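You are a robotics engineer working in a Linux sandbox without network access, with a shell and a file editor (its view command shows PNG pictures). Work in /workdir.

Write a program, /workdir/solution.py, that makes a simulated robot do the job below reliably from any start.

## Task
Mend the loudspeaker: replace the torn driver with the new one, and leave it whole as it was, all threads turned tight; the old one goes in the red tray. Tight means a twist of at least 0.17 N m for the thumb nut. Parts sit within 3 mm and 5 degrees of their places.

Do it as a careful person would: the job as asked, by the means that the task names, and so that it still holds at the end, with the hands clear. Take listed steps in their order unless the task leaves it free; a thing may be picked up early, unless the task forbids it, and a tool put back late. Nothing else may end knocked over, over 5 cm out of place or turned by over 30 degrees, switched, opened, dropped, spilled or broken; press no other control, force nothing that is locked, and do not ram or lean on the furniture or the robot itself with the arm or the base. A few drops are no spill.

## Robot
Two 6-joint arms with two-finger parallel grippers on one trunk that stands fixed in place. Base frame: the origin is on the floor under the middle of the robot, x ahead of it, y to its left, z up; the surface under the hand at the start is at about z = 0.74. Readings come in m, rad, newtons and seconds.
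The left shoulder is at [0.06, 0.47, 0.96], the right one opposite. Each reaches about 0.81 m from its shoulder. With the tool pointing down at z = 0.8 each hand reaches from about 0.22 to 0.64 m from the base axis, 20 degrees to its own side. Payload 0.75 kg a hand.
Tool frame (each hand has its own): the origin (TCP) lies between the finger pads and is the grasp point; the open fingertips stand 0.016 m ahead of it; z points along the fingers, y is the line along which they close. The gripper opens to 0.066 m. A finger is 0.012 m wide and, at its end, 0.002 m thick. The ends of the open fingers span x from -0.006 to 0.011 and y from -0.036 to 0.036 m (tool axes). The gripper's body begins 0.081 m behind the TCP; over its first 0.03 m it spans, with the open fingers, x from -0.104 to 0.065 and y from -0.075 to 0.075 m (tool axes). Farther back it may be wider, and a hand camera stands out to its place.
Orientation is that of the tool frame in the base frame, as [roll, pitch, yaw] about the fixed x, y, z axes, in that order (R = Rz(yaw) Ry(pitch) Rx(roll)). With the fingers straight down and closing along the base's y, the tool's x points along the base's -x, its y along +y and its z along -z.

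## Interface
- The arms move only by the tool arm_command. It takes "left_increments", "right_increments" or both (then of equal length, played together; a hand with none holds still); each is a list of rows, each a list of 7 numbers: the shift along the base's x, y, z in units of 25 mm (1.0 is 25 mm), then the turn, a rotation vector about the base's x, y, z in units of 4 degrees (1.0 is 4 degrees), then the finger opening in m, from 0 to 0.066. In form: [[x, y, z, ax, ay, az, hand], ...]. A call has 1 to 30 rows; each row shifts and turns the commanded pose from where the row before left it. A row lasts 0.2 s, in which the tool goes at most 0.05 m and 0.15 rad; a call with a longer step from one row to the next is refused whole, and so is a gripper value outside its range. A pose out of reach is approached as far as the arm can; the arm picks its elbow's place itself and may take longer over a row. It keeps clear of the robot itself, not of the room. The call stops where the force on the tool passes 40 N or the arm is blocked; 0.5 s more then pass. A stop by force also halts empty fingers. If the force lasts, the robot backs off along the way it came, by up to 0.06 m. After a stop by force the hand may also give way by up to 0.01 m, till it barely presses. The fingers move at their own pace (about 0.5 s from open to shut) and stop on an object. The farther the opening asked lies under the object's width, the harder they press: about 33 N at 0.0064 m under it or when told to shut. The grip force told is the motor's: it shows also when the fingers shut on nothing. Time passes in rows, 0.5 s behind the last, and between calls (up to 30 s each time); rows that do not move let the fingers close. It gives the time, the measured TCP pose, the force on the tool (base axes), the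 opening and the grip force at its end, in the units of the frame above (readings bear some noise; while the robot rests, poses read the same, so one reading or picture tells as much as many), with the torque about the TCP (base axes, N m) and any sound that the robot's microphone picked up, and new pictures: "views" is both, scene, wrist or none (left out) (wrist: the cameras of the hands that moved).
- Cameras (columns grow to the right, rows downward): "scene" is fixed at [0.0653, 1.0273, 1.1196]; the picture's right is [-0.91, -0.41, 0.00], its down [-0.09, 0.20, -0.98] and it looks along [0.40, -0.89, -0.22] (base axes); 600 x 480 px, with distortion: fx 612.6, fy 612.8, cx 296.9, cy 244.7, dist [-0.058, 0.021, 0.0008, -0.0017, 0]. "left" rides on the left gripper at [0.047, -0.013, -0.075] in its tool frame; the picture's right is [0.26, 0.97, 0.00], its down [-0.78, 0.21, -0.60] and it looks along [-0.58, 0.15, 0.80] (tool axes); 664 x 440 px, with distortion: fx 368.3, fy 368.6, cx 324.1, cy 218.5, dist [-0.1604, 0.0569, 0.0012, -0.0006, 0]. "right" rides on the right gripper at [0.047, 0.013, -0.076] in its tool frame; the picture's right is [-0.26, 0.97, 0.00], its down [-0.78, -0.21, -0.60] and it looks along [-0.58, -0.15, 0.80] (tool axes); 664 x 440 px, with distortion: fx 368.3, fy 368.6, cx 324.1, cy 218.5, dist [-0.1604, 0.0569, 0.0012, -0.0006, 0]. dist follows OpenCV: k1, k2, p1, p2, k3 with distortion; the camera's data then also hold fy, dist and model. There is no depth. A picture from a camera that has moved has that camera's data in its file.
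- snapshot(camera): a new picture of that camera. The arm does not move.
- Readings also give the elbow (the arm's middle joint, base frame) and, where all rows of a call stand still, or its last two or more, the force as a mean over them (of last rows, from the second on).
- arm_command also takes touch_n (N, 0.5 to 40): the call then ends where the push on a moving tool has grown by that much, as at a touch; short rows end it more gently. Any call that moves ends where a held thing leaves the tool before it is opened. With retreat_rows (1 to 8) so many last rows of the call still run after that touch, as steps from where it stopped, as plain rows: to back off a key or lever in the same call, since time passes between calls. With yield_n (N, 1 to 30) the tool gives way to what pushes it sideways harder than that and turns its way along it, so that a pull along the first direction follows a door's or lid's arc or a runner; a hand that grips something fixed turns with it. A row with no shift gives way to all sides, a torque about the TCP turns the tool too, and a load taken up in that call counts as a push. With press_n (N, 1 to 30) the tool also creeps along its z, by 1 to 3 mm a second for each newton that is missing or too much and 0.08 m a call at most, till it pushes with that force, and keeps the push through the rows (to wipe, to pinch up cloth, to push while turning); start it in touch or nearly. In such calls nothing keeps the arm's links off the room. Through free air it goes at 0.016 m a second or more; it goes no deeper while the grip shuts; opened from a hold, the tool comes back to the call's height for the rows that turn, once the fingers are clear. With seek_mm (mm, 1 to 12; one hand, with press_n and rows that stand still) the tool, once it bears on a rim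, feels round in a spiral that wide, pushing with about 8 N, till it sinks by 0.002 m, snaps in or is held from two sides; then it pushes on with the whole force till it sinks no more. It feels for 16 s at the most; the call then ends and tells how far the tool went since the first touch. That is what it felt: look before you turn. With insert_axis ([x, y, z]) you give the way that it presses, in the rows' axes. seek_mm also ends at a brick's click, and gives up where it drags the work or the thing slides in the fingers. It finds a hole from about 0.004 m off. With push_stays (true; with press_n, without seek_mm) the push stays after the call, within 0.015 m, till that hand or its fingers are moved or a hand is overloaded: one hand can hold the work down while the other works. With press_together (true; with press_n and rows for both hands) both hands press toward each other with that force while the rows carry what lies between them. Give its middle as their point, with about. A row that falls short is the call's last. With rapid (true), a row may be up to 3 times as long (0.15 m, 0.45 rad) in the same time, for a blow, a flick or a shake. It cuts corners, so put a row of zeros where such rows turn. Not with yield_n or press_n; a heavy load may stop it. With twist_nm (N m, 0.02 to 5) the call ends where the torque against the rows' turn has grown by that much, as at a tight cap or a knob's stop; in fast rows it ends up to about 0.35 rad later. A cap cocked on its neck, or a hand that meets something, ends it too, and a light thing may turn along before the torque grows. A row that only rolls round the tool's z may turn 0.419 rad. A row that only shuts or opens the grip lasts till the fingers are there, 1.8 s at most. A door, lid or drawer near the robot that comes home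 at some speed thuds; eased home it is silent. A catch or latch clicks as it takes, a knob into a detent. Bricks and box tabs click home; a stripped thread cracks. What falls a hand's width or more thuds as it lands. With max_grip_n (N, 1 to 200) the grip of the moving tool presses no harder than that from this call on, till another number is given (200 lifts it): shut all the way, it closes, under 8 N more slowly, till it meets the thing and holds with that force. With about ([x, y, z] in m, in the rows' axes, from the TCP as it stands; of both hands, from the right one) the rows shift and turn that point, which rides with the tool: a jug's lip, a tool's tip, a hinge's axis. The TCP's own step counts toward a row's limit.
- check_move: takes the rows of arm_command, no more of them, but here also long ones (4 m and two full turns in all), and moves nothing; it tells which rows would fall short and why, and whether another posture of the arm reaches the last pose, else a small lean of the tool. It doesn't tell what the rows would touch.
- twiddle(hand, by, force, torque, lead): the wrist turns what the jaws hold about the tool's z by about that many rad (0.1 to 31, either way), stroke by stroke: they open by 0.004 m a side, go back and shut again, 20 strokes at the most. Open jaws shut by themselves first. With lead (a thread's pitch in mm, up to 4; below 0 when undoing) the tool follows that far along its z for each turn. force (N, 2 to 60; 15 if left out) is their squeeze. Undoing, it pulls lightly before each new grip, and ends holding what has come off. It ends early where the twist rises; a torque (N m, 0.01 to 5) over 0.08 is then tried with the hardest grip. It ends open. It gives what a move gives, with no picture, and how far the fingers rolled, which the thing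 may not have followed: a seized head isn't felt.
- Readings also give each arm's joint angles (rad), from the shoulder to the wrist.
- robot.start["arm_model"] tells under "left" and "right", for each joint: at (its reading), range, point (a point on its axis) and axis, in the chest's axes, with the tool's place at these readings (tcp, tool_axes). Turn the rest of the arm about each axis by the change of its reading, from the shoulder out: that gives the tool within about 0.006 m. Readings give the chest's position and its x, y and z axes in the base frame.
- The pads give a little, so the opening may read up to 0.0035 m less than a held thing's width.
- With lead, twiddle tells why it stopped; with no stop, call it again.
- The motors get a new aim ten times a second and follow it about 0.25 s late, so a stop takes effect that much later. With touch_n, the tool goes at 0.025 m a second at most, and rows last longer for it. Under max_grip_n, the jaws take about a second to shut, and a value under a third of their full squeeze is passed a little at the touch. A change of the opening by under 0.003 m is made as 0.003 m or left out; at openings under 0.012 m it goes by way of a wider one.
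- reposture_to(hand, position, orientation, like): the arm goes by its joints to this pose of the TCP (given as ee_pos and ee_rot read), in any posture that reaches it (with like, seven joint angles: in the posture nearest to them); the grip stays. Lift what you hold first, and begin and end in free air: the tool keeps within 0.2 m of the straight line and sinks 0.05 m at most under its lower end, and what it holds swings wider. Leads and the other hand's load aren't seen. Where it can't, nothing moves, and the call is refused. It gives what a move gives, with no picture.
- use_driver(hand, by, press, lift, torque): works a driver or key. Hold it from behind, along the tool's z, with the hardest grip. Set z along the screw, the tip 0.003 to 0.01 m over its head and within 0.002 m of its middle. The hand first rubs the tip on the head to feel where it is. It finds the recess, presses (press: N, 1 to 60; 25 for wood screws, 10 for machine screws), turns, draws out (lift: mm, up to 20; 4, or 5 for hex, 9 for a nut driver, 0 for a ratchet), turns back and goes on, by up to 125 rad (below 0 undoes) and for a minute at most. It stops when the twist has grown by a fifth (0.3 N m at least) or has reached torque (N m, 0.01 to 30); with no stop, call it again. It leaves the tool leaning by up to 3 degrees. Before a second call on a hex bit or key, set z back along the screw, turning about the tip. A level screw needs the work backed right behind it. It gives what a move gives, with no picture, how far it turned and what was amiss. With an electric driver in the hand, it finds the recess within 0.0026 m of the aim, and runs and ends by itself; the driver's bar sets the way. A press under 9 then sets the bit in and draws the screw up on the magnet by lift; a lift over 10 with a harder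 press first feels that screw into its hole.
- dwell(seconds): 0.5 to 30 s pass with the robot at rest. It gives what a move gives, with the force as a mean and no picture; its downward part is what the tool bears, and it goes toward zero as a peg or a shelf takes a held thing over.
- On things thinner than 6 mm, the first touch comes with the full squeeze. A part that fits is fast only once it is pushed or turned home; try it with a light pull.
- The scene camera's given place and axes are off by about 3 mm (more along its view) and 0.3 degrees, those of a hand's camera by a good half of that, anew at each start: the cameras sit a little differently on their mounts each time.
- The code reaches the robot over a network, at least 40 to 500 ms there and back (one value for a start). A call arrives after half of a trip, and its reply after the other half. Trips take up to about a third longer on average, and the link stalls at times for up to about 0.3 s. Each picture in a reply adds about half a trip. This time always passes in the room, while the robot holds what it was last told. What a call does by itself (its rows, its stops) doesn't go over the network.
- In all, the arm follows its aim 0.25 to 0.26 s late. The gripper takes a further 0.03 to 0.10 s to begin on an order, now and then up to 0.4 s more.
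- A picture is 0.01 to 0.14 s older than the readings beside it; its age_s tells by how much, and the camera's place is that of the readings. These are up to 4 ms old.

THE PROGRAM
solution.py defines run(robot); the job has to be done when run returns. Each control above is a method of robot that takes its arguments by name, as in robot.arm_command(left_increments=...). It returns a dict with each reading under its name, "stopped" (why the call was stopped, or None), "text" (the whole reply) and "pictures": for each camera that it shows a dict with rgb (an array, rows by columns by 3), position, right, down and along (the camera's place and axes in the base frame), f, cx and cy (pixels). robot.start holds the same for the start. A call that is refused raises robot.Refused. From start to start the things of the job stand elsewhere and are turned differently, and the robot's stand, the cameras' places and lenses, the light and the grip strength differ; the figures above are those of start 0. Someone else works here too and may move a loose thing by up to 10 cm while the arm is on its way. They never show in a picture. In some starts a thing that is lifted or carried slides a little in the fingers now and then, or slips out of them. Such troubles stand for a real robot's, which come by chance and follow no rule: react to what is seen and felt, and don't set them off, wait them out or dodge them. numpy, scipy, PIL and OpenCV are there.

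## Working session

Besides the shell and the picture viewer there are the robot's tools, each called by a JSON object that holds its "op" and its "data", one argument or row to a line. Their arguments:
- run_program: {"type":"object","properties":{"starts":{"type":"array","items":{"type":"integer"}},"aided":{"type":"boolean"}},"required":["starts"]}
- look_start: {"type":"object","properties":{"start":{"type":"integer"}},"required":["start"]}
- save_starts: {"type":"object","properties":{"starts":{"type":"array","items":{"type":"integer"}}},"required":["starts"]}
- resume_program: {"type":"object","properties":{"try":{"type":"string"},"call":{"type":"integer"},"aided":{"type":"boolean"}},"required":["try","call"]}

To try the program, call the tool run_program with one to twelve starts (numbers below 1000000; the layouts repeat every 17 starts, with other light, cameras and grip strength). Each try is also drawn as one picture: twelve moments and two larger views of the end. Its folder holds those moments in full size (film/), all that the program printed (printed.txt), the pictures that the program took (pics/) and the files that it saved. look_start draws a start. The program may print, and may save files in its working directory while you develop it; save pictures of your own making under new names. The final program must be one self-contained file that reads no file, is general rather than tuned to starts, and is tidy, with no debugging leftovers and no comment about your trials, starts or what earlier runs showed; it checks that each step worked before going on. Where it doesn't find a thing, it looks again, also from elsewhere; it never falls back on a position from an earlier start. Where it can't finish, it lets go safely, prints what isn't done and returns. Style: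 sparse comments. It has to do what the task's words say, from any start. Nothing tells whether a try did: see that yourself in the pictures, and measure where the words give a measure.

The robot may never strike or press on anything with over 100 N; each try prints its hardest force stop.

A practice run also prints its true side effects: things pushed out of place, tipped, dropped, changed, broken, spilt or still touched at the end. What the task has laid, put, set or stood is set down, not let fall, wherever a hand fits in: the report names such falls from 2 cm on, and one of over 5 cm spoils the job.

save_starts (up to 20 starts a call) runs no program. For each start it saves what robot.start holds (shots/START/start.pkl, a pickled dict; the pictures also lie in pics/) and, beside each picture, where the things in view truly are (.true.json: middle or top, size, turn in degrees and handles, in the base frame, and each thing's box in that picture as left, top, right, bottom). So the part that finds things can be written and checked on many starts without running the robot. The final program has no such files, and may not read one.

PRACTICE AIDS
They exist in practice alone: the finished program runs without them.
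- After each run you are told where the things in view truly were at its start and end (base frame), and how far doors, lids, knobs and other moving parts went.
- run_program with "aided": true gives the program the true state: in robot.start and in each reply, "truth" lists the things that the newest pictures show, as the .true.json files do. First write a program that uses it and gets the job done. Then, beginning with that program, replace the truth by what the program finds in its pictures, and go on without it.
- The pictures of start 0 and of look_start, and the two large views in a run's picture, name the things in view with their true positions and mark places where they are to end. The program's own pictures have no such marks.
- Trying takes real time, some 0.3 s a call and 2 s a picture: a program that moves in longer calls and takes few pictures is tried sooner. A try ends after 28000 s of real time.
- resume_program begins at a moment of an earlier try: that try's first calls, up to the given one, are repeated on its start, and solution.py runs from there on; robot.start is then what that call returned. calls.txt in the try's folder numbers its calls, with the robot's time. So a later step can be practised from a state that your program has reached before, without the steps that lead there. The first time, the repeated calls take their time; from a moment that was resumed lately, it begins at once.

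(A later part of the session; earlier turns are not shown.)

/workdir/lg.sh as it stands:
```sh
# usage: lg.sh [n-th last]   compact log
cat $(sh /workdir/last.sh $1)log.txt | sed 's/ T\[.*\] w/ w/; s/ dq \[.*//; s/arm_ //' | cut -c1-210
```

{"op": "run_program", "data": {
  "starts": [0,1,2,3,4,5,6,7,8,9,15,16],
  "aided": true
}}

```text
start 0: the program ran to its end; ended at 303 s after 158 calls; force stops 0; side effects: mo torn is still touched; picture: runs/024_start0/film.png
truly, at the start (base frame, m): new driver middle [0.364, -0.266, 0.774], turned -99.0 degrees; spacer sleeve middle [0.41, 0.067, 0.865], turned -90.0 degrees; spacer sleeve middle [0.41, -0.067, 0.865], turned -90.0 degrees; speaker guard middle [0.41, 0.0, 0.885], turned -90.0 degrees; thumb nut middle [0.41, 0.067, 0.888], turned -90.0 degrees; thumb nut middle [0.41, -0.067, 0.888], turned -90.0 degrees; torn driver middle [0.41, 0.0, 0.836], turned -90.0 degrees; red tray top [0.393, 0.32, 0.745], turned -109.0 degrees; loudspeaker cabinet middle [0.41, 0.0, 0.816], turned -90.0 degrees; red tray middle [0.393, 0.32, 0.754], turned -109.0 degrees; loudspeaker leaflet middle [0.637, 0.403, 0.873], turned -90.0 degrees
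truly, at the end (base frame, m): new driver middle [0.364, -0.266, 0.774], turned -99.0 degrees; spacer sleeve middle [0.339, 0.031, 0.861], turned -76.0 degrees; spacer sleeve middle [0.341, -0.028, 0.861], turned -75.0 degrees; speaker guard middle [0.37, -0.476, 0.749], turned -91.0 degrees; thumb nut middle [0.358, 0.07, 0.857], turned -52.0 degrees; thumb nut middle [0.355, -0.068, 0.857], turned 123.0 degrees; torn driver middle [0.407, 0.003, 0.837], turned -90.0 degrees; red tray top [0.393, 0.32, 0.745], turned -109.0 degrees; loudspeaker cabinet middle [0.408, 0.001, 0.816], turned -90.0 degrees; fittings tray middle [0.375, -0.1, 0.578], turned -90.0 degrees; red tray middle [0.393, 0.32, 0.754], turned -109.0 degrees; valve tray middle [0.375, 0.195, 0.579], turned -90.0 degrees
Trying again, as the left arm fell short: stopped in row 2 (left hand): the arm was blocked; the commanded pose is now the measured one
Trying again, as the left arm fell short: stopped in row 9 (left hand): the arm was blocked; the commanded pose is now the measured one
Trying again, as the left arm fell short: stopped in row 10 (left hand): the arm was blocked; the commanded pose is now the measured one
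TROUBLE in 5 discard torn driver the left arm fell short: stopped in row 10 (left hand): the arm was blocked; the commanded pose is now the measured one

start 1: the program ran to its end; ended at 319 s after 183 calls; force stops 0; side effects: mo torn is still touched; picture: runs/024_start1/film.png
truly, at the start (base frame, m): new driver middle [0.432, -0.281, 0.774], turned -102.0 degrees; spacer sleeve middle [0.46, 0.017, 0.865], turned -90.0 degrees; spacer sleeve middle [0.46, -0.117, 0.865], turned -90.0 degrees; speaker guard middle [0.46, -0.05, 0.885], turned -90.0 degrees; thumb nut middle [0.46, 0.017, 0.888], turned -90.0 degrees; thumb nut middle [0.46, -0.117, 0.888], turned -90.0 degrees; torn driver middle [0.46, -0.05, 0.836], turned -90.0 degrees; red tray top [0.409, 0.248, 0.745], turned -99.0 degrees; loudspeaker cabinet middle [0.46, -0.05, 0.816], turned -90.0 degrees; red tray middle [0.409, 0.248, 0.754], turned -99.0 degrees
truly, at the end (base frame, m): new driver middle [0.432, -0.281, 0.774], turned -102.0 degrees; spacer sleeve middle [0.383, -0.013, 0.861], turned -102.0 degrees; spacer sleeve middle [0.388, -0.071, 0.861], turned -89.0 degrees; speaker guard middle [0.424, -0.517, 0.749], turned -105.0 degrees; thumb nut middle [0.403, 0.023, 0.857], turned 136.0 degrees; thumb nut middle [0.403, -0.111, 0.857], turned 135.0 degrees; torn driver middle [0.452, -0.039, 0.856], turned -89.0 degrees; red tray top [0.409, 0.248, 0.745], turned -99.0 degrees; loudspeaker cabinet middle [0.453, -0.041, 0.816], turned -89.0 degrees; red tray middle [0.409, 0.248, 0.754], turned -99.0 degrees; fittings tray middle [0.425, -0.15, 0.578], turned -90.0 degrees; valve tray middle [0.425, 0.145, 0.579], turned -90.0 degrees
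Trying again, as the torn driver would not come free
Trying again, as the torn driver would not come free
Trying again, as the torn driver would not come free
TROUBLE in 5 discard torn driver the torn driver would not come free

start 2: the program ran to its end; ended at 1001 s after 525 calls; force stops 0; side effects: none; picture: runs/024_start2/film.png
truly, at the start (base frame, m): new driver middle [0.422, -0.264, 0.774], turned 80.0 degrees; spacer sleeve middle [0.41, 0.067, 0.865], turned -90.0 degrees; spacer sleeve middle [0.41, -0.067, 0.865], turned -90.0 degrees; speaker guard middle [0.41, 0.0, 0.885], turned -90.0 degrees; thumb nut middle [0.41, 0.067, 0.888], turned -90.0 degrees; thumb nut middle [0.41, -0.067, 0.888], turned -90.0 degrees; torn driver middle [0.41, 0.0, 0.836], turned -90.0 degrees; red tray top [0.361, 0.297, 0.745], turned -100.0 degrees; loudspeaker cabinet middle [0.41, 0.0, 0.816], turned -90.0 degrees; red tray middle [0.361, 0.297, 0.754], turned -100.0 degrees
truly, at the end (base frame, m): new driver middle [0.417, 0.0, 0.836], turned 90.0 degrees; spacer sleeve middle [0.417, 0.067, 0.865], turned -64.0 degrees; spacer sleeve middle [0.418, -0.067, 0.865], turned -45.0 degrees; speaker guard middle [0.418, 0.0, 0.885], turned -89.0 degrees; thumb nut middle [0.417, 0.066, 0.888], turned 41.0 degrees; thumb nut middle [0.418, -0.068, 0.888], turned -9.0 degrees; torn driver middle [0.359, 0.301, 0.779], turned -75.0 degrees; red tray top [0.361, 0.296, 0.745], turned -100.0 degrees; red tray middle [0.361, 0.296, 0.754], turned -100.0 degrees; loudspeaker leaflet middle [0.646, 0.396, 0.873], turned -89.0 degrees
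Trying again, as the right nut is not where it should be
DONE

start 3: the program ran to its end; ended at 475 s after 231 calls; force stops 0; side effects: mo torn is still touched; picture: runs/024_start3/film.png
truly, at the start (base frame, m): new driver middle [0.486, -0.301, 0.774], turned 96.0 degrees; spacer sleeve middle [0.46, 0.017, 0.865], turned -90.0 degrees; spacer sleeve middle [0.46, -0.117, 0.865], turned -90.0 degrees; speaker guard middle [0.46, -0.05, 0.885], turned -90.0 degrees; thumb nut middle [0.46, 0.017, 0.888], turned -90.0 degrees; thumb nut middle [0.46, -0.117, 0.888], turned -90.0 degrees; torn driver middle [0.46, -0.05, 0.836], turned -90.0 degrees; red tray top [0.399, 0.231, 0.745], turned -94.0 degrees; loudspeaker cabinet middle [0.46, -0.05, 0.816], turned -90.0 degrees; red tray middle [0.399, 0.231, 0.754], turned -94.0 degrees
truly, at the end (base frame, m): new driver middle [0.486, -0.301, 0.774], turned 96.0 degrees; spacer sleeve middle [0.387, -0.017, 0.861], turned -105.0 degrees; spacer sleeve middle [0.384, -0.072, 0.861], turned -90.0 degrees; speaker guard middle [0.427, -0.525, 0.749], turned -105.0 degrees; thumb nut middle [0.405, 0.023, 0.857], turned -90.0 degrees; thumb nut middle [0.404, -0.111, 0.857], turned -140.0 degrees; torn driver middle [0.453, -0.041, 0.866], turned -90.0 degrees; red tray top [0.399, 0.231, 0.745], turned -94.0 degrees; loudspeaker cabinet middle [0.454, -0.043, 0.817], turned -90.0 degrees; red tray middle [0.399, 0.231, 0.754], turned -94.0 degrees; fittings tray middle [0.425, -0.15, 0.578], turned -90.0 degrees; valve tray middle [0.425, 0.145, 0.579], turned -90.0 degrees
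Trying again, as the left arm fell short: out of reach
Trying again, as the torn driver would not come free
Trying again, as the torn driver would not come free
Trying again, as the torn driver would not come free
TROUBLE in 5 discard torn driver the torn driver would not come free

start 4: the program ran to its end; ended at 646 s after 396 calls; force stops 0; side effects: none; picture: runs/024_start4/film.png
truly, at the start (base frame, m): new driver middle [0.392, -0.318, 0.774], turned 91.0 degrees; spacer sleeve middle [0.41, 0.017, 0.865], turned -90.0 degrees; spacer sleeve middle [0.41, -0.117, 0.865], turned -90.0 degrees; speaker guard middle [0.41, -0.05, 0.885], turned -90.0 degrees; thumb nut middle [0.41, 0.017, 0.888], turned -90.0 degrees; thumb nut middle [0.41, -0.117, 0.888], turned -90.0 degrees; torn driver middle [0.41, -0.05, 0.836], turned -90.0 degrees; red tray top [0.357, 0.248, 0.745], turned -91.0 degrees; loudspeaker cabinet middle [0.41, -0.05, 0.816], turned -90.0 degrees; red tray middle [0.357, 0.248, 0.754], turned -91.0 degrees
truly, at the end (base frame, m): new driver middle [0.421, -0.052, 0.836], turned 96.0 degrees; spacer sleeve middle [0.415, 0.016, 0.865], turned -87.0 degrees; spacer sleeve middle [0.428, -0.118, 0.865], turned -84.0 degrees; speaker guard middle [0.421, -0.052, 0.885], turned -84.0 degrees; thumb nut middle [0.429, -0.117, 0.888], turned 12.0 degrees; torn driver middle [0.362, 0.247, 0.779], turned -89.0 degrees; red tray middle [0.357, 0.248, 0.754], turned -91.0 degrees; loudspeaker leaflet middle [0.671, 0.359, 0.873], turned -88.0 degrees; loudspeaker cabinet middle [0.422, -0.051, 0.816], turned -84.0 degrees; valve tray middle [0.375, 0.145, 0.579], turned -90.0 degrees
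truly, parts that move: beech bench leaf turns from 0 (shut) to 90 (open) degrees: -0 at the start, -0 to -0 on the way, -0 at the end
Trying again, as the right nut is not where it should be
Trying again, as the right nut is not where it should be
Trying again, as the right nut is not to be found
TROUBLE in 10 screw_on right nut the right nut is not to be found

start 5: the program ran to its end; ended at 315 s after 164 calls; force stops 0; side effects: mo torn is still touched; picture: runs/024_start5/film.png
truly, at the start (base frame, m): new driver middle [0.397, -0.36, 0.774], turned -41.0 degrees; spacer sleeve middle [0.41, 0.017, 0.865], turned -90.0 degrees; spacer sleeve middle [0.41, -0.117, 0.865], turned -90.0 degrees; speaker guard middle [0.41, -0.05, 0.885], turned -90.0 degrees; thumb nut middle [0.41, 0.017, 0.888], turned -90.0 degrees; thumb nut middle [0.41, -0.117, 0.888], turned -90.0 degrees; torn driver middle [0.41, -0.05, 0.836], turned -90.0 degrees; red tray top [0.376, 0.216, 0.745], turned -79.0 degrees; loudspeaker cabinet middle [0.41, -0.05, 0.816], turned -90.0 degrees; red tray middle [0.376, 0.216, 0.754], turned -79.0 degrees; loudspeaker leaflet middle [0.636, 0.334, 0.873], turned -83.0 degrees
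truly, at the end (base frame, m): new driver middle [0.397, -0.36, 0.774], turned -41.0 degrees; spacer sleeve middle [0.34, -0.02, 0.861], turned -104.0 degrees; spacer sleeve middle [0.342, -0.076, 0.861], turned -66.0 degrees; speaker guard middle [0.377, -0.536, 0.749], turned -104.0 degrees; thumb nut middle [0.356, 0.019, 0.857], turned 19.0 degrees; thumb nut middle [0.358, -0.114, 0.857], turned 100.0 degrees; torn driver middle [0.408, -0.044, 0.849], turned -88.0 degrees; loudspeaker cabinet middle [0.409, -0.045, 0.817], turned -88.0 degrees; red tray middle [0.376, 0.216, 0.754], turned -79.0 degrees; fittings tray middle [0.375, -0.15, 0.578], turned -90.0 degrees; valve tray middle [0.375, 0.145, 0.579], turned -90.0 degrees; loudspeaker leaflet middle [0.636, 0.334, 0.873], turned -83.0 degrees
Trying again, as the torn driver would not come free
Trying again, as the left arm fell short: stopped in row 2 (left hand): the arm was blocked; the commanded pose is now the measured one
Trying again, as the left arm fell short: stopped in row 9 (left hand): the arm was blocked; the commanded pose is now the measured one
TROUBLE in 5 discard torn driver the left arm fell short: stopped in row 9 (left hand): the arm was blocked; the commanded pose is now the measured one

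start 6: the program ran to its end; ended at 334 s after 200 calls; force stops 0; side effects: mo torn is still touched; picture: runs/024_start6/film.png
truly, at the start (base frame, m): new driver middle [0.438, -0.335, 0.774], turned 97.0 degrees; spacer sleeve middle [0.46, 0.017, 0.865], turned -90.0 degrees; spacer sleeve middle [0.46, -0.117, 0.865], turned -90.0 degrees; speaker guard middle [0.46, -0.05, 0.885], turned -90.0 degrees; thumb nut middle [0.46, 0.017, 0.888], turned -90.0 degrees; thumb nut middle [0.46, -0.117, 0.888], turned -90.0 degrees; torn driver middle [0.46, -0.05, 0.836], turned -90.0 degrees; red tray top [0.444, 0.258, 0.745], turned -105.0 degrees; loudspeaker cabinet middle [0.46, -0.05, 0.816], turned -90.0 degrees; red tray middle [0.444, 0.258, 0.754], turned -105.0 degrees
truly, at the end (base frame, m): new driver middle [0.438, -0.335, 0.774], turned 97.0 degrees; spacer sleeve middle [0.38, -0.009, 0.861], turned -132.0 degrees; spacer sleeve middle [0.379, -0.065, 0.861], turned -92.0 degrees; speaker guard middle [0.426, -0.525, 0.749], turned -91.0 degrees; thumb nut middle [0.398, 0.029, 0.857], turned 43.0 degrees; thumb nut middle [0.395, -0.103, 0.857], turned 106.0 degrees; torn driver middle [0.447, -0.034, 0.857], turned -90.0 degrees; red tray top [0.444, 0.258, 0.745], turned -105.0 degrees; loudspeaker cabinet middle [0.446, -0.034, 0.817], turned -90.0 degrees; red tray middle [0.444, 0.258, 0.754], turned -105.0 degrees; fittings tray middle [0.425, -0.15, 0.578], turned -90.0 degrees; valve tray middle [0.425, 0.145, 0.579], turned -90.0 degrees
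Trying again, as the torn driver would not come free
Trying again, as the torn driver would not come free
Trying again, as the torn driver would not come free
TROUBLE in 5 discard torn driver the torn driver would not come free

start 7: the program ran to its end; ended at 337 s after 156 calls; force stops 0; side effects: mo torn is still touched; picture: runs/024_start7/film.png
truly, at the start (base frame, m): new driver middle [0.403, -0.27, 0.774], turned 21.0 degrees; spacer sleeve middle [0.41, 0.067, 0.865], turned -90.0 degrees; spacer sleeve middle [0.41, -0.067, 0.865], turned -90.0 degrees; speaker guard middle [0.41, 0.0, 0.885], turned -90.0 degrees; thumb nut middle [0.41, 0.067, 0.888], turned -90.0 degrees; thumb nut middle [0.41, -0.067, 0.888], turned -90.0 degrees; torn driver middle [0.41, 0.0, 0.836], turned -90.0 degrees; red tray top [0.366, 0.314, 0.745], turned -104.0 degrees; loudspeaker cabinet middle [0.41, 0.0, 0.816], turned -90.0 degrees; red tray middle [0.366, 0.314, 0.754], turned -104.0 degrees
truly, at the end (base frame, m): new driver middle [0.403, -0.27, 0.774], turned 21.0 degrees; spacer sleeve middle [0.337, 0.033, 0.861], turned -105.0 degrees; spacer sleeve middle [0.337, -0.026, 0.861], turned -76.0 degrees; speaker guard middle [0.376, -0.471, 0.749], turned -90.0 degrees; thumb nut middle [0.356, 0.072, 0.857], turned 15.0 degrees; thumb nut middle [0.355, -0.064, 0.857], turned 131.0 degrees; torn driver middle [0.405, 0.004, 0.836], turned -91.0 degrees; red tray top [0.366, 0.314, 0.745], turned -104.0 degrees; loudspeaker cabinet middle [0.406, 0.003, 0.816], turned -91.0 degrees; red tray middle [0.366, 0.314, 0.754], turned -104.0 degrees
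Trying again, as the left arm fell short: stopped in row 2 (left hand): the arm was blocked; the commanded pose is now the measured one
Trying again, as the left arm fell short: stopped in row 9 (left hand): the arm was blocked; the commanded pose is now the measured one
Trying again, as the left arm fell short: stopped in row 9 (left hand): the arm was blocked; the commanded pose is now the measured one
TROUBLE in 5 discard torn driver the left arm fell short: stopped in row 10 (left hand): the arm was blocked; the commanded pose is now the measured one

start 8: the program ran to its end; ended at 148 s after 89 calls; force stops 0; side effects: mo nut1 is still touched; picture: runs/024_start8/film.png
truly, at the start (base frame, m): new driver middle [0.511, -0.33, 0.774], turned -94.0 degrees; spacer sleeve middle [0.51, -0.033, 0.865], turned -90.0 degrees; spacer sleeve middle [0.51, -0.167, 0.865], turned -90.0 degrees; speaker guard middle [0.51, -0.1, 0.885], turned -90.0 degrees; thumb nut middle [0.51, -0.033, 0.888], turned -90.0 degrees; thumb nut middle [0.51, -0.167, 0.888], turned -90.0 degrees; torn driver middle [0.51, -0.1, 0.836], turned -90.0 degrees; red tray top [0.471, 0.215, 0.745], turned -73.0 degrees; loudspeaker cabinet middle [0.51, -0.1, 0.816], turned -90.0 degrees; red tray middle [0.471, 0.215, 0.754], turned -73.0 degrees
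truly, at the end (base frame, m): new driver middle [0.511, -0.33, 0.774], turned -94.0 degrees; spacer sleeve middle [0.498, -0.005, 0.865], turned -82.0 degrees; spacer sleeve middle [0.52, -0.137, 0.865], turned -81.0 degrees; speaker guard middle [0.509, -0.071, 0.885], turned -81.0 degrees; thumb nut middle [0.498, -0.004, 0.89], turned 25.0 degrees; thumb nut middle [0.52, -0.137, 0.888], turned -91.0 degrees; torn driver middle [0.509, -0.071, 0.836], turned -81.0 degrees; red tray top [0.471, 0.215, 0.745], turned -73.0 degrees; loudspeaker cabinet middle [0.509, -0.071, 0.816], turned -81.0 degrees; red tray middle [0.471, 0.215, 0.754], turned -73.0 degrees; valve tray middle [0.475, 0.095, 0.579], turned -90.0 degrees; fittings tray middle [0.475, -0.2, 0.578], turned -90.0 degrees; loudspeaker leaflet middle [0.759, 0.338, 0.873], turned -84.0 degrees
Trying again, as the right arm fell short: out of reach
Trying again, as the right arm fell short: out of reach
Trying again, as the right arm fell short: out of reach
TROUBLE in 0 take_off_nut left nut the left nut is not where it should be

start 9: the program ran to its end; ended at 772 s after 530 calls; force stops 0; side effects: mo nut1 is still touched; picture: runs/024_start9/film.png
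truly, at the start (base frame, m): new driver middle [0.421, -0.3, 0.774], turned -26.0 degrees; spacer sleeve middle [0.46, 0.067, 0.865], turned -90.0 degrees; spacer sleeve middle [0.46, -0.067, 0.865], turned -90.0 degrees; speaker guard middle [0.46, 0.0, 0.885], turned -90.0 degrees; thumb nut middle [0.46, 0.067, 0.888], turned -90.0 degrees; thumb nut middle [0.46, -0.067, 0.888], turned -90.0 degrees; torn driver middle [0.46, 0.0, 0.836], turned -90.0 degrees; red tray top [0.448, 0.309, 0.745], turned -100.0 degrees; loudspeaker cabinet middle [0.46, 0.0, 0.816], turned -90.0 degrees; red tray middle [0.448, 0.309, 0.754], turned -100.0 degrees
truly, at the end (base frame, m): new driver middle [0.49, 0.02, 0.836], turned -115.0 degrees; spacer sleeve middle [0.52, 0.081, 0.865], turned -113.0 degrees; spacer sleeve middle [0.462, -0.04, 0.865], turned -150.0 degrees; speaker guard middle [0.491, 0.021, 0.885], turned -115.0 degrees; thumb nut middle [0.519, 0.081, 0.888], turned -20.0 degrees; torn driver middle [0.442, 0.316, 0.779], turned -60.0 degrees; loudspeaker cabinet middle [0.49, 0.02, 0.816], turned -115.0 degrees; red tray middle [0.448, 0.308, 0.754], turned -100.0 degrees; valve tray middle [0.425, 0.195, 0.579], turned -90.0 degrees; fittings tray middle [0.425, -0.1, 0.578], turned -90.0 degrees; loudspeaker leaflet middle [0.722, 0.418, 0.873], turned -88.0 degrees
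Trying again, as the torn driver would not come free
Trying again, as the torn driver would not come free
Trying again, as the left arm fell short: stopped in row 4 (left hand): the arm was blocked; the commanded pose is now the measured one
Trying again, as the left arm fell short: out of reach
Trying again, as the left nut is not where it should be
Trying again, as the left nut is not where it should be
TROUBLE in 11 screw_on left nut the left arm fell short: out of reach

start 15: the program ran to its end; ended at 448 s after 208 calls; force stops 0; side effects: none; picture: runs/024_start15/film.png
truly, at the start (base frame, m): new driver middle [0.425, -0.195, 0.774], turned -17.0 degrees; spacer sleeve middle [0.46, 0.117, 0.865], turned -90.0 degrees; spacer sleeve middle [0.46, -0.017, 0.865], turned -90.0 degrees; speaker guard middle [0.46, 0.05, 0.885], turned -90.0 degrees; thumb nut middle [0.46, 0.117, 0.888], turned -90.0 degrees; thumb nut middle [0.46, -0.017, 0.888], turned -90.0 degrees; torn driver middle [0.46, 0.05, 0.836], turned -90.0 degrees; red tray top [0.409, 0.359, 0.745], turned -76.0 degrees; loudspeaker cabinet middle [0.46, 0.05, 0.816], turned -90.0 degrees; red tray middle [0.409, 0.359, 0.754], turned -76.0 degrees; preamp valve middle [0.348, 0.245, 0.608], turned -102.0 degrees; preamp valve middle [0.348, 0.165, 0.608], turned -82.0 degrees; preamp valve middle [0.348, 0.325, 0.608], turned -81.0 degrees; fuse cap middle [0.348, -0.05, 0.587], turned -90.0 degrees; lamp jewel middle [0.348, -0.13, 0.585], turned -90.0 degrees; loudspeaker leaflet middle [0.675, 0.468, 0.873], turned -96.0 degrees
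truly, at the end (base frame, m): new driver middle [0.425, -0.195, 0.774], turned -17.0 degrees; spacer sleeve middle [0.39, 0.077, 0.861], turned -89.0 degrees; spacer sleeve middle [0.389, 0.021, 0.861], turned -74.0 degrees; speaker guard middle [0.475, 0.576, 0.749], turned -75.0 degrees; thumb nut middle [0.406, 0.116, 0.857], turned 52.0 degrees; thumb nut middle [0.408, -0.017, 0.857], turned -81.0 degrees; torn driver middle [0.408, 0.359, 0.779], turned -60.0 degrees; red tray top [0.409, 0.359, 0.745], turned -76.0 degrees; loudspeaker cabinet middle [0.46, 0.049, 0.816], turned -90.0 degrees; red tray middle [0.409, 0.359, 0.754], turned -76.0 degrees; lamp jewel middle [0.348, -0.13, 0.585], turned -90.0 degrees; fuse cap middle [0.348, -0.05, 0.587], turned -90.0 degrees; fittings tray middle [0.425, -0.05, 0.578], turned -90.0 degrees; preamp valve middle [0.348, 0.325, 0.608], turned -81.0 degrees
Trying again, as the new driver is not where it should be
Trying again, as the new driver is not where it should be
Trying again, as the new driver is not where it should be
TROUBLE in 6 put_on new driver the new driver is not where it should be

start 16: the program ran to its end; ended at 382 s after 206 calls; force stops 0; side effects: none; picture: runs/024_start16/film.png
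truly, at the start (base frame, m): new driver middle [0.436, -0.113, 0.774], turned -38.0 degrees; spacer sleeve middle [0.46, 0.167, 0.865], turned -90.0 degrees; spacer sleeve middle [0.46, 0.033, 0.865], turned -90.0 degrees; speaker guard middle [0.46, 0.1, 0.885], turned -90.0 degrees; thumb nut middle [0.46, 0.167, 0.888], turned -90.0 degrees; thumb nut middle [0.46, 0.033, 0.888], turned -90.0 degrees; torn driver middle [0.46, 0.1, 0.836], turned -90.0 degrees; red tray top [0.422, 0.39, 0.745], turned -72.0 degrees; loudspeaker cabinet middle [0.46, 0.1, 0.816], turned -90.0 degrees; red tray middle [0.422, 0.39, 0.754], turned -72.0 degrees
truly, at the end (base frame, m): spacer sleeve middle [0.498, 0.168, 0.861], turned -82.0 degrees; spacer sleeve middle [0.527, 0.137, 0.861], turned -76.0 degrees; speaker guard middle [0.465, 0.619, 0.749], turned -75.0 degrees; thumb nut middle [0.407, 0.166, 0.857], turned 37.0 degrees; thumb nut middle [0.389, 0.127, 0.857], turned 60.0 degrees; torn driver middle [0.421, 0.398, 0.779], turned -60.0 degrees; red tray top [0.422, 0.39, 0.745], turned -72.0 degrees; loudspeaker cabinet middle [0.459, 0.1, 0.816], turned -91.0 degrees; red tray middle [0.422, 0.39, 0.754], turned -72.0 degrees; fittings tray middle [0.425, 0.0, 0.578], turned -90.0 degrees
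truly, parts that move: beech bench leaf turns from 0 (shut) to 90 (open) degrees: -0 at the start, -0 to -0 on the way, -0 at the end
Trying again, as the new driver is not where it should be
Trying again, as the new driver is not where it should be
Trying again, as the new driver is not where it should be
TROUBLE in 6 put_on new driver the new driver is not where it should be
```

```bash
cd /workdir; for s in 0 7 1 5 2; do echo "#### $s"; sed -n '/===== 5/,/===== 6/p' runs/024_start$s/log.txt | sed 's/arm_ //' | grep -v "seek\|sink" | cut -c1-190 | head -32; done
```

```text
#### 0
===== 5 discard torn driver
--- grasp torn driver left cost 12 lean 10 rel -50 heading -50 gap 14.7 slack 45 0.1s
  #147 t284 repo r n1 d[0 0 0] r0  -> [ 267.  -398.7 1021.5] F[2.9 0.9 2.1] T[-0.05, 0.13, -0.03] w26.7 g0
  #148 t288 l n14 d[ 141.9 -403.5  -89.4] r34  -> [410.1  -1.6 921.2] F[-3.3  4.1 -0.6] T[-0.03, -0.04, 0.02] w36.3 g0
      miss [ 0.6 -0.   2.4] [-0.1  0.  -0.4] dq [ -613.  1215. -1280.   -16.  -109.   -61.] lag [ -1.  -2. -28.   1.   7.   4.] slack 34
  look #149 l 2.1s cab 0.83/204 jump [ 0.10 -0.03  0.01 |  -0.27   0.16  -0.12] rn:0.75/120 td:0.71/619
  #150 t290 l n6 d[ -1.5   1.6 -55.5] r1  -> [409.   -1.9 870.6] F[-1.2  1.6  0.5] T[-0.05, -0.07, 0.01] w32.2 g0
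      miss [1.3 0.9 3.2] [ 0.1 -0.   0.2] dq [   0.   32.  112.    6. -142.   15.] lag [ -0.   0. -19.  -1.  11.   1.] slack 46
  #151 t291 l n1 d[ 3.1 -2.2 -3.2] r1  -> [410.   -2.4 864.1] F[-3.3  3.4 -1.1] T[0.04, 0.07, -0.01] w32.2 g0
      corr [ 0.1 -0.   0.2  1.   0.9 -3.8] > [-0.  -0.1 -0.2  0.1  0.4  2.7] cmd [  0.   7.   0.  -6. -22.  -8.] got [-0. 13. -2. -4. -9. -9.] lag [  0.  -5. -17.  -4.  -2.   1.]
  #152 t292 l n2 d[0. 0. 0.] r0  -> [410.6  -2.8 864.1] F[-1.4  2.5  2.1] T[0.06, 0.2, -0.02] w20.3 g33
  #153 t294 l n10 d[ 0.  -0.  87.8] r3  -> [409.3  -2.1 899.8] F[ 10.2 -14.8  -5.8] T[0.03, 0.07, -0.02] w20.3 g33
      miss [ 1.9  0.8 22.5] [ 0.2 -2.   0. ] dq [   0.   -1. -123.    4.  159.    3.] lag [  0. -89. -25.  -5.   9.   3.] slack 33
  look #154 l 2.4s cab 0.80/158 jump [ 0.12 -0.07 -0.38 |  -0.61   0.21   0.00] rn:0.77/115 rs:0.80/47 td:0.65/757 
      held torn driver [-6.70 13.20 -48.92 |   3.64  -0.01  12.68] in cab [ 5.03  3.74 -0.23 |  -0.93   0.80  35.99]
  #155 t296 l n2 d[-0.8  2.8 -4. ] r4  -> [408.5  -1.  864.3] F[-0.4 -1.1 -3. ] T[0.0, 0.05, 0.05] w20.3 g33 stops so far: 1 stopped in row 2 (left hand): the arm was blocked; the commanded 
PRINT Trying again, as the left arm fell short: stopped in row 2 (left hand): the arm was blocked; the commanded pose is now the measured one
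  #156 t299 l n10 d[-0.7  1.  84.7] r7  -> [408.2  -0.6 864.3] F[-0.8 -0.1 -2.4] T[0.03, 0.09, 0.01] w20.3 g33 stops so far: 2 stopped in row 9 (left hand): the arm was blocked; the commande
RECOVER torn driver held [ 3.56  2.49  0.47 | 407.20   2.16 850.81]
     TRUTH new driver [0.364, -0.266, 0.774] -99.0 0
     TRUTH torn driver [0.408, 0.001, 0.836] -90.0 0
     TRUTH loudspeaker cabinet [0.409, 0.0, 0.816] -90.0 0
PRINT Trying again, as the left arm fell short: stopped in row 9 (left hand): the arm was blocked; the commanded pose is now the measured one
  #157 t301 l n10 d[-0.7  0.9 84.7] r7  -> [407.9  -0.2 864.3] F[ 0.1  0.1 -3.5] T[-0.01, 0.0, -0.01] w20.3 g33 stops so far: 3 stopped in row 10 (left hand): the arm was blocked; the comman
RECOVER torn driver held [ 3.44  2.54  0.55 | 406.89   2.52 850.80]
     TRUTH new driver [0.364, -0.266, 0.774] -99.0 0
     TRUTH torn driver [0.408, 0.001, 0.836] -90.0 0
     TRUTH loudspeaker cabinet [0.409, 0.0, 0.816] -90.0 0
PRINT Trying again, as the left arm fell short: stopped in row 10 (left hand): the arm was blocked; the commanded pose is now the measured one
  #158 t303 l n10 d[-0.7  0.9 84.7] r7  -> [407.5   1.1 864.8] F[-0.1 -0.8 -3. ] T[-0.03, 0.03, -0.01] w20.3 g33 stops so far: 4 stopped in row 10 (left hand): the arm was blocked; the comma
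RECOVER torn driver held [ 3.56  2.49  0.81 | 406.51   3.84 851.32]
     TRUTH new driver [0.364, -0.266, 0.774] -99.0 0
#### 7
===== 5 discard torn driver
--- grasp torn driver left cost 11 lean 10 rel -50 heading -50 gap 14.6 slack 46 0.1s
  #141 t311 repo r n1 d[0 0 0] r0  -> [ 270. -398. 1020.] F[2.3 0.7 1.2] T[0.01, 0.07, -0.01] w26.8 g0
  #142 t314 l n14 d[ 133.8 -410.9  -92.1] r35  -> [408.8  -7.3 920.5] F[-3.6  5.1 -0.7] T[-0.04, -0.07, 0.03] w35.9 g0
      miss [-1.5 -0.6  1.6] [-0.1  0.1 -0.5] dq [ -615.  1221. -1291.   -18.  -102.   -56.] lag [ -2. -13.  -7.   0.  -3.   5.] slack 32
  look #143 l 1.8s cab 0.83/205 jump [ 0.15 -0.01  0.10 |  -0.75   0.83  -0.38] rn:0.75/123 td:0.71/653
  #144 t316 l n1 d[-3.   1.8 -0.7] r1  -> [407.4  -6.3 920.4] F[-0.9  1.8 -0.3] T[-0.04, -0.06, -0.02] w35.9 g0
      corr [-0.   0.2 -0.4 -2.3 -0.8  0. ] > [ 0.  -0.4 -0.  -0.5 -0.3  0.1] cmd [ 0. -0.  0.  7. 16.  8.] got [-0.  1. -3.  2. 12.  8.] lag [ -2. -14.  -3.   5.   1.   6.]
  #145 t318 l n6 d[  0.2  -0.4 -54.2] r0  -> [406.3  -6.4 870.7] F[1.1 0.5 1.1] T[0.1, 0.03, 0.0] w31.9 g0
      miss [0.5 0.4 1. ] [ 0.2 -0.1  0.1] dq [   0.   24.  123.    4. -152.    2.] lag [-3. -6. -3. -4. -3. -5.] slack 45
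  #146 t319 l n1 d[-0.4  0.6 -4.6] r0  -> [404.8  -5.5 863.2] F[-1.  -0.2  1.2] T[0.02, 0.01, 0.0] w31.9 g0
  #147 t320 l n1 d[ 2.3 -0.4  0.4] r1  -> [405.6  -4.6 862.4] F[-2.2  2.2 -0.1] T[0.05, 0.06, 0.01] w31.9 g0
      corr [-0.  -1.   0.1  1.7  1.1 -0.1] > [-0.3 -1.   0.   2.  -0.2  0.8] cmd [-0. -0.  0. -9. -8. -6.] got [ 0. -1.  5. -6. -4. -2.] lag [ -1. -10.  -6.  -3. -11.  -5.]
  #148 t322 l n1 d[ 1.1 -1.6  0.4] r1  -> [407.3  -7.7 862.6] F[ 0.7 -0.2  1. ] T[0.04, 0.04, 0.0] w31.9 g0
      corr [-0.3 -1.   0.   2.  -0.2  0.8] > [-0.2  0.  -0.1 -1.8  0.2  0.6] cmd [  0.  -0.   0.  -0. -10.  -0.] got [  0.   1.  -1.   2. -18.  -2.] lag [ -1. -12.  -6.  -5.  -3.  -3.]
  #149 t323 l n1 d[-1.5  2.3 -0.6] r1  -> [407.1  -6.3 861.6] F[ 0.7  0.  -0.1] T[-0.03, -0.03, 0.02] w31.9 g0
      corr [-0.2  0.  -0.1 -1.8  0.2  0.6] > [-0.5 -0.4 -0.2 -0.4 -0.5  1.7] cmd [-0. -0.  0. -0. 14. -0.] got [-1.  2. -1. -6.  7. -3.] lag [  0. -13.  -5.   1.   4.  -0.]
  #150 t324 l n2 d[0. 0. 0.] r0  -> [406.1  -5.2 861.4] F[-0.9  1.   1.3] T[-0.05, 0.05, -0.01] w20.2 g33
  #151 t327 l n10 d[ 0.8 -1.6 87.2] r3  -> [404.8  -5.  901.9] F[ 5.4 -7.  -6.5] T[-0.07, -0.05, 0.0] w20.2 g33
      miss [ 1.5  1.  17.8] [ 0.1 -1.8  0.1] dq [  -1.   -5. -131.    4.  167.    4.] lag [  1. -86. -17.  -3.   0.  -0.] slack 31
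  look #152 l 2.1s cab 0.80/134 jump [-0.04 -0.14 -0.44 |  -1.17   0.35  -0.13] rn:0.71/96 rs:0.82/44 td:0.62/820 
      held torn driver [-5.92 12.34 -48.59 |   1.44   0.15  12.54] in cab [ 4.95  3.40 -0.72 |  -0.14   0.28  40.74]
  #153 t329 l n2 d[-0.7  2.3 -3.9] r4  -> [403.5  -3.5 862.4] F[ 0.8 -2.1 -4.9] T[0.03, -0.07, 0.14] w20.2 g33 stops so far: 1 stopped in row 2 (left hand): the arm was blocked; the commande
PRINT Trying again, as the left arm fell short: stopped in row 2 (left hand): the arm was blocked; the commanded pose is now the measured one
  #154 t332 l n10 d[-0.3  0.7 84.2] r7  -> [402.7  -2.8 862.6] F[ 0.1 -1.6 -3. ] T[0.0, 0.02, -0.01] w20.2 g33 stops so far: 2 stopped in row 9 (left hand): the arm was blocked; the commande
RECOVER torn driver held [ 3.88  2.77  0.29 | 404.37   3.51 851.90]
     TRUTH new driver [0.403, -0.27, 0.774] 21.0 0
     TRUTH torn driver [0.407, 0.002, 0.837] -91.0 0
     TRUTH loudspeaker cabinet [0.408, 0.001, 0.816] -91.0 0
PRINT Trying again, as the left arm fell short: stopped in row 9 (left hand): the arm was blocked; the commanded pose is now the measured one
  #155 t334 l n10 d[-0.4  0.6 83.9] r7  -> [402.3  -2.1 861.8] F[ 0.8 -1.1 -3.4] T[0.07, 0.04, -0.03] w20.2 g33 stops so far: 3 stopped in row 9 (left hand): the arm was blocked; the command
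RECOVER torn driver held [ 3.51  2.57  0.36 | 404.04   4.14 851.07]
#### 1
===== 5 discard torn driver
--- grasp torn driver left cost 32 lean 32 rel -30 heading -29 gap 11.7 slack 47 0.1s
  #137 t272 repo r n1 d[0 0 0] r0  -> [ 269.  -396.3 1021.9] F[2.5 0.9 1.6] T[0.02, 0.0, -0.02] w26.8 g0
  #138 t276 l n18 d[ 193.2 -438.2  -94.3] r32  -> [459.1 -42.7 920.5] F[-4.1  4.4 -0.8] T[-0.03, -0.06, 0.03] w35.7 g0
      miss [-1.  -0.2  0. ] [ 0.1  0.2 -0. ] dq [ -666.  1251. -1249.  -301.  -483.  -570.] lag [ -3.  -7. -12.  -3.  -0.  -2.] slack 37
  look #139 l 1.8s cab 0.76/305 jump [-0.40 -0.05 -0.15 |  -0.83  -1.71   0.04] td:0.73/608 nd:0.79/106
  #140 t279 l n6 d[ -0.8   0.7 -55.4] r1  -> [458.6 -43.5 869.4] F[ 1.  -0.5  1.2] T[0.07, 0.04, 0.03] w31.9 g0
      miss [-0.1  0.9  0.9] [-0.  0.  0.] dq [  -2.   47.   85.  -30. -128.  -51.] lag [-1. -7. -0. -3. -4. -2.] slack 46
  #141 t280 l n1 d[-0.4  0.6 -5.5] r0  -> [457.1 -41.2 859.6] F[-3.   4.3  0.4] T[-0.06, -0.03, -0.03] w31.9 g0
  #142 t280 l n1 d[ 1.8 -1.5  1.4] r1  -> [458.6 -42.3 860.4] F[-2.8  2.7  0.6] T[0.06, 0.06, 0.0] w31.9 g0
      corr [ 0.  -1.2 -0.1  2.3  0.6  2.2] > [-0.1 -0.7 -0.1  0.4  0.2  1.4] cmd [ -0.  -0.   0.  -8. -13.  -7.] got [-0.  1. -2. -6. -7. -5.] lag [ -2. -13.   1.  -8. -15.  -7.]
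  #143 t282 l n2 d[0. 0. 0.] r0  -> [458.8 -42.4 860.4] F[-1.7  2.6  0.9] T[-0.02, 0.3, -0.06] w20.3 g33
  #144 t284 l n11 d[-0.4 -1.9 90.6] r3  -> [455.9 -42.5 890.1] F[  7.4 -10.7  -8.1] T[-0.06, -0.05, -0.02] w20.3 g33
      miss [ 2.5  1.  28.7] [-0.1 -2.7  0.2] dq [  -1.   -5. -107.   42.  151.   67.] lag [   0. -102.  -10.   -2.   -6.   -3.] slack 34
  look #145 l 3.0s cab 0.69/167 jump [-0.08 -0.08 -0.05 |  -0.95   0.66   0.30] rn:0.78/51 td:0.56/846 nd:0.74/88 
      held torn driver [-8.20 31.24 -29.01 |   2.73  -0.01  12.76] in cab [ 2.71  1.77  0.02 |  -0.69   0.48  29.61]
  #146 t286 l n2 d[0.4 2.1 4. ] r1  -> [456.3 -41.9 884.3] F[ 11.6 -17.7  -8.6] T[0.02, 0.03, -0.01] w20.3 g33
      miss [ 2.1  0.2 34.6] [-0.1 -2.8 -0.2] dq [  1.  -1.  22.  -6. -26. -15.] lag [   1. -124.    2.   -4.   -8.    1.] slack 37
  look #147 l 2.6s cab 0.67/188 jump [-0.07 -0.07 -0.05 |   0.13  -0.02  -0.07] rn:0.76/54 td:0.56/848 nd:0.79/56 
      held torn driver [-8.18 31.25 -28.98 |   2.71  -0.01  12.83] in cab [ 2.37  1.72  0.31 |  -0.50   0.84  23.92]
  #148 t288 l n2 d[-0.4  1.3 -3.8] r1  -> [456.3 -41.9 884.7] F[ 13.1 -19.7  -8.3] T[0.05, 0.05, 0.04] w20.3 g33
      miss [ 2.2  0.2 34.1] [-0.  -2.9 -0.2] dq [ 0. -0. -1.  0.  1.  0.] lag [   2. -125.   14.   -6.  -14.    4.] slack 37
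  look #149 l 2.0s cab 0.68/187 jump [-0.02  0.00  0.04 |   0.21   0.08   0.07] rn:0.74/54 td:0.56/849 nd:0.79/56 
      held torn driver [-8.21 31.26 -29.03 |   2.71  -0.01  12.82] in cab [ 2.41  1.72  0.33 |  -0.71   0.75  24.27]
  #150 t290 l n2 d[-0.4  1.4 -4.5] r0  -> [456.  -41.5 881.7] F[ 15.4 -21.8  -6.9] T[-0.08, -0.05, 0.11] w20.3 g33
      miss [ 2.7  0.4 37.2] [-0.  -2.8  0.2] dq [  1.  -3.  16.   1. -17.   4.] lag [   1. -122.   12.  -10.   -3.    3.] slack 38
  look #151 l 1.8s cab 0.70/192 jump [-0.02  0.00 -0.04 |  -0.23   0.12   0.23] rn:0.71/59 td:0.56/850 nd:0.78/54 
      held torn driver [-8.18 31.25 -29.02 |   2.73  -0.01  12.82] in cab [ 2.27  1.67 -0.07 |  -0.89   0.91  21.00]
  #152 t292 l n3 d[ 2.3 -2.8 14.7] r1  -> [455.9 -42.  889.7] F[  7.7 -11.6  -9.4] T[-0.04, -0.01, 0.0] w20.3 g33
      miss [ 2.4  0.5 29.2] [-0.4 -3.   0.3] dq [ -2.  -3. -22.  -2.  28.   9.] lag [   2. -122.   -3.  -10.  -13.   -7.] slack 36
  look #153 l 2.0s cab 0.68/170 jump [-0.01 -0.00 -0.08 |  -0.29  -0.23  -0.02] rn:0.77/52 td:0.56/852 nd:0.75/87 
      held torn driver [-8.22 31.23 -28.97 |   2.69  -0.01  12.86] in cab [ 2.70  1.39 -0.11 |  -0.49   0.85  29.19]
#### 5
===== 5 discard torn driver
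--- grasp torn driver left cost 23 lean 22 rel -40 heading -40 gap 6.6 slack 47 0.1s
  #146 t289 repo r n1 d[0 0 0] r0  -> [ 276.4 -402.5 1019.2] F[2.3 1.6 0.3] T[0.04, -0.08, 0.01] w26.6 g0
  #147 t292 l n15 d[ 142.1 -447.   -94.1] r31  -> [409.3 -46.1 920.8] F[-4.3  5.9 -0.3] T[-0.1, -0.02, -0.01] w35.7 g0
      miss [0.3 0.9 0.7] [ 0.1  0.1 -0. ] dq [ -692.  1229. -1260.  -126.  -327.  -328.] lag [ -1.  -3. -22.  -4.   3.  -1.] slack 35
  look #148 l 1.5s cab 0.71/248 jump [ 0.09 -0.05 -0.06 |  -0.05   0.34  -0.07] rn:0.70/65 td:0.69/675
  #149 t295 l n6 d[  0.4   2.6 -55.9] r1  -> [410.5 -45.3 868.9] F[ 0.3 -0.6  0.2] T[0.07, 0.03, 0.03] w31.9 g0
      miss [ 0.9 -0.1  2.6] [-0.2 -0.2  0.1] dq [  -0.   43.   93.  -17. -130.  -18.] lag [ 1. -5. -8.  0.  1. -1.] slack 45
  #150 t296 l n1 d[ 0.6 -1.3 -3.7] r0  -> [410.3 -44.7 862.2] F[-1.3  2.6  1.3] T[0.06, 0.05, 0.0] w31.9 g0
      corr [-0.2 -0.2  0.1  0.7 -0.1 -4. ] > [-0.3 -0.7  0.1  1.4 -0.2  2.7] cmd [  0.   7.   0.  -0. -11.  -5.] got [-0. 12. -2. -2. -0. -1.] lag [ 1. -9. -7.  2. -9. -6.]
  #151 t297 l n2 d[0. 0. 0.] r0  -> [410.1 -44.9 861.7] F[-2.3  3.8  1.7] T[0.07, 0.12, -0.07] w20.1 g33
  #152 t300 l n10 d[-0.7 -1.  89.9] r3  -> [408.5 -43.2 892.4] F[  7.5 -11.2 -10.5] T[-0.05, -0.11, -0.03] w20.1 g33
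      miss [ 2.9 -0.3 27.9] [ 0.1 -2.6  0.6] dq [   2.   -1. -113.   20.  155.   38.] lag [ -2. -96. -23.  -5.   5. -11.] slack 33
  look #153 l 2.5s cab 0.64/163 jump [-0.11 -0.08  0.63 |   0.10   1.95   0.43] rn:0.63/142 rs:0.78/6 td:0.56/866 
      held torn driver [-8.10 21.72 -40.40 |   2.12   0.31  12.64] in cab [ 3.38  2.29 -0.20 |  -1.08   0.74  30.48]
  #154 t301 l n2 d[-1.   1.  -2.3] r1  -> [408.4 -42.9 879.3] F[ 15.7 -23.5  -7.1] T[-0.09, 0.04, -0.06] w20.1 g33
      miss [ 3.2 -0.4 40.8] [ 0.1 -3.5 -0.4] dq [  0.  -1.  47.  -2. -56.  -7.] lag [  -3. -127.   -0.   -7.   -3.   -5.] slack 38
  look #155 l 3.0s cab 0.69/208 jump [ 0.07 -0.00 -0.01 |  -0.58   0.03  -0.05] rn:0.69/117 rs:0.80/47 td:0.54/854 
      held torn driver [-8.12 21.64 -40.48 |   2.14   0.31  12.61] in cab [ 2.79  1.95 -0.13 |  -0.66   0.92  17.57]
  #156 t303 l n2 d[-1.6  2.  -2.2] r1  -> [408.3 -42.6 878.5] F[ 17.8 -26.6  -7. ] T[-0.07, -0.07, 0.08] w20.1 g33
      miss [ 3.4 -0.5 41.5] [-0.1 -3.3  0. ] dq [-0. -3.  8. -1. -7.  7.] lag [  -4. -124.   -5.   -6.   15.    4.] slack 38
  look #157 l 2.0s cab 0.68/200 jump [ 0.00 -0.05  0.03 |   0.02   0.20   0.24] rn:0.70/114 rs:0.80/51 td:0.54/843 
      held torn driver [-7.52 20.36 -40.76 |   2.14   0.29  12.73] in cab [ 1.82  0.86 -0.44 |  -0.72   0.99  16.44]
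  #158 t306 l n4 d[ 0.8 -3.3 20.4] r1  -> [407.8 -42.3 891.4] F[ 10.9 -16.4 -10.7] T[-0.05, -0.06, 0.04] w20.1 g33
      miss [ 4.2 -0.3 28.9] [-0.  -2.7  0.2] dq [  3.  -1. -44.  13.  57.  19.] lag [  -3. -120.  -30.   -0.    9.   -2.] slack 34
  look #159 l 2.1s cab 0.64/171 jump [ 0.04 -0.02  0.17 |  -0.34   0.66  -0.15] rn:0.64/145 rs:0.78/15 td:0.55/876 
      held torn driver [-8.43 21.68 -41.50 |   1.98   0.31  12.77] in cab [ 3.43  2.48 -0.12 |  -0.77   0.83  29.56]
  #160 t308 l n3 d[ -0.2   0.8 -17.3] r1  -> [408.  -42.  878.5] F[ 14.  -21.6  -9. ] T[0.05, -0.01, 0.09] w20.1 g33
      miss [ 4.  -0.6 41.6] [ 0.2 -3.5 -0.3] dq [  1.  -2.  51.  -1. -61.   1.] lag [  -5. -124.  -10.   -7.    3.    6.] slack 39
  look #161 l 1.9s cab 0.67/204 jump [-0.02 -0.10 -0.09 |   0.12   0.03   0.40] rn:0.64/121 rs:0.79/53 td:0.54/857 
      held torn driver [-8.39 21.39 -41.79 |   1.97   0.32  12.73] in cab [ 2.69  1.96 -0.12 |  -0.71   0.91  16.35]
PRINT Trying again, as the torn driver would not come free
#### 2
===== 5 discard torn driver
--- grasp torn driver left cost 10 lean 10 rel -50 heading -50 gap 14.6 slack 48 0.1s
  #156 t368 repo r n1 d[0 0 0] r0  -> [ 260.9 -399.3 1020.9] F[1.4 0.9 1. ] T[-0.08, 0.05, 0.0] w26.7 g0
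  #157 t372 l n14 d[ 148.9 -390.9  -89.6] r34  -> [413.8   3.1 920.2] F[-4.   4.3  0.3] T[-0.01, -0.04, 0.04] w35.7 g0
      miss [-0.8  1.8  4.7] [-0.   0.1 -0.3] dq [ -600.  1216. -1261.   -10.  -123.   -36.] lag [  2.  -9. -24.  -1.  12.   4.] slack 36
  look #158 l 2.2s cab 0.78/227 jump [-0.14 -0.07  0.01 |  -0.66  -0.09   0.02] rn:0.73/125 td:0.67/658
  #159 t375 l n6 d[ -0.    2.4 -54.4] r1  -> [416.    1.4 872.9] F[ 0.1 -0.5  1.4] T[0.12, 0.01, 0.03] w31.5 g0
      miss [-2.9  1.2  2. ] [-0.1  0.  -0.1] dq [   1.   44.   78.    1. -122.    4.] lag [  5. -21.  22.   4. -11.   9.] slack 45
  #160 t376 l n1 d[ -2.6   7.  -14. ] r3  -> [413.1   9.3 859.3] F[-0.8  1.1  0.9] T[-0.06, -0.02, 0.03] w31.5 g0
      corr [-0.1  0.  -0.1 -3.1  1.2 -4. ] > [-0.3 -2.7  0.3  5.5 -1.6  9.4] cmd [  0.  22.   0. -13.  26.   0.] got [ 4. 18.  6. -2. 24. 12.] lag [  1. -17.  15.  -7.  -9.  -3.]
  #161 t378 l n1 d[ 1.4 -7.4 20.4] r3  -> [412.7   7.1 860.7] F[ 2.8 -3.7 -1.1] T[0.0, -0.04, -0.02] w31.5 g0
      corr [-0.3 -2.7  0.3  5.1 -1.6  6.9] > [ 0.2 -1.9  0.3  3.5  0.3  5.6] cmd [  0. -34.   0.  19. -19.   0.] got [ -0.  -7.   9.   8. -17.   1.] lag [  1. -44.   6.   4. -12.  -3.]
  #162 t379 l n1 d[ 2.  -2.4  5.9] r1  -> [414.6   3.8 867.8] F[ 4.9 -4.9 -0.9] T[0.09, 0.01, 0.0] w31.5 g0
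      corr [ 0.2 -1.9  0.3  3.5  0.3  5.6] > [ 0.3 -0.5  0.2 -0.5  0.9 -1.4] cmd [  0.  -9.   0.   0. -13.  -3.] got [ -0. -12.   1.   2. -15.  -2.] lag [  1. -42.   5.   2. -10.  -4.]
  #163 t380 l n2 d[0. 0. 0.] r0  -> [414.4   3.8 868. ] F[ 3.8 -4.8  0.1] T[0.07, -0.07, 0.0] w20.4 g33
  #164 t383 l n9 d[ 0.5  0.1 73.5] r2  -> [414.1   5.2 925.8] F[-0.1 -0.8 -7.3] T[-0.02, -0.07, 0.05] w20.4 g34
      miss [ 1.3 -0.1  0.5] [ 0.2 -0.1 -0. ] dq [   3.  -41. -120.    4.  163.    3.] lag [  1. -50. -29.  -1.   4.  -1.] slack 34
  look #165 l 2.5s cab 0.68/93 jump [-0.02 -0.06 -0.10 |  -0.32  -0.15  -0.20] rn:0.72/71 td:0.63/836 
      held torn driver [-4.09  8.35 -49.46 |   3.87   1.02  15.22] in cab [-0.40 -0.00 -0.45 |   0.43   1.97  58.43]
  #166 t386 l n4 d[-40.3   2.1  41.5] r1  -> [378.3   4.9 972.7] F[ 1.6 -2.9 -4.7] T[-0.09, -0.02, 0.01] w20.4 g33
      miss [ 1.9 -0.9  0.9] [-0.1 -0.6  0.1] dq [-55. -93.  10. -15. 100. -61.] lag [ -4. -55.  -7.  -3.  -7.  -7.] slack 35
  #167 t389 l n10 d[-19.5 295.6 -17.8] r17  -> [357.4 297.6 975.2] F[ 2.6 -2.8 -4. ] T[0.06, 0.07, 0.0] w20.4 g33
      miss [-2.3  1.3 -2.5] [-0.1  0.5 -0.1] dq [ 471. -785. 1134.   34. -368.  208.] lag [  7. -36.  -1.   5.  -2.  11.] slack 233
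  look #168 l 2.5s cab 0.62/73 jump [-0.14 -0.15  0.15 |   4.07   0.08   1.88] ln:0.77/28 td:0.63/820 rt:0.07/141 
      held torn driver [-3.64  8.65 -46.90 |   4.56   0.97  20.22] in cab [-0.25 -0.04 12.71 | -59.40 296.09 102.90]
  #170 t393 l n6 d[   6.8    1.2 -147.7] r5  -> [364.  300.6 838.5] F[ 0.2  0.7 -2.1] T[0.05, 0.05, -0.03] w20.4 g33
      miss [-4.2 -0.5 -2.9] [-0.   0.5 -0. ] dq [  -2.  262.  215.   -9. -483.  -46.] lag [-1. -8.  4. -4. -8. -8.] slack 287
  #171 t395 l n3 d[ -1.7   0.8 -15.8] r1  -> [362.6 301.3 822.5] F[ 0.8  0.3 -2.6] T[0.01, 0.06, -0.05] w20.4 g33
      miss [0.1 0.1 0.2] [ 0.1 -0.  -0.4] dq [ -1.  42.  12.   3. -46.  -5.] lag [-2. -8.  3. -6. -6. -3.] slack 290
  #172 t396 l n1 d[-1.4  0.8 -4.1] r1  -> [361.3 302.4 817.9] F[ 0.6  0.4 -3.2] T[0.02, -0.09, -0.04] w20.4 g33
  #173 t397 l n1 d[-1.7  0.9 -4.6] r1  -> [360.7 302.9 815.9] F[-2.3  1.8  4.2] T[-0.06, -0.01, 0.0] w20.4 g33
  #174 t398 l n1 d[-1.5  0.8 -4. ] r1  -> [360.6 303.2 815.4] F[-2.1  2.2 15. ] T[-0.01, 0.25, -0.05] w20.4 g33
```

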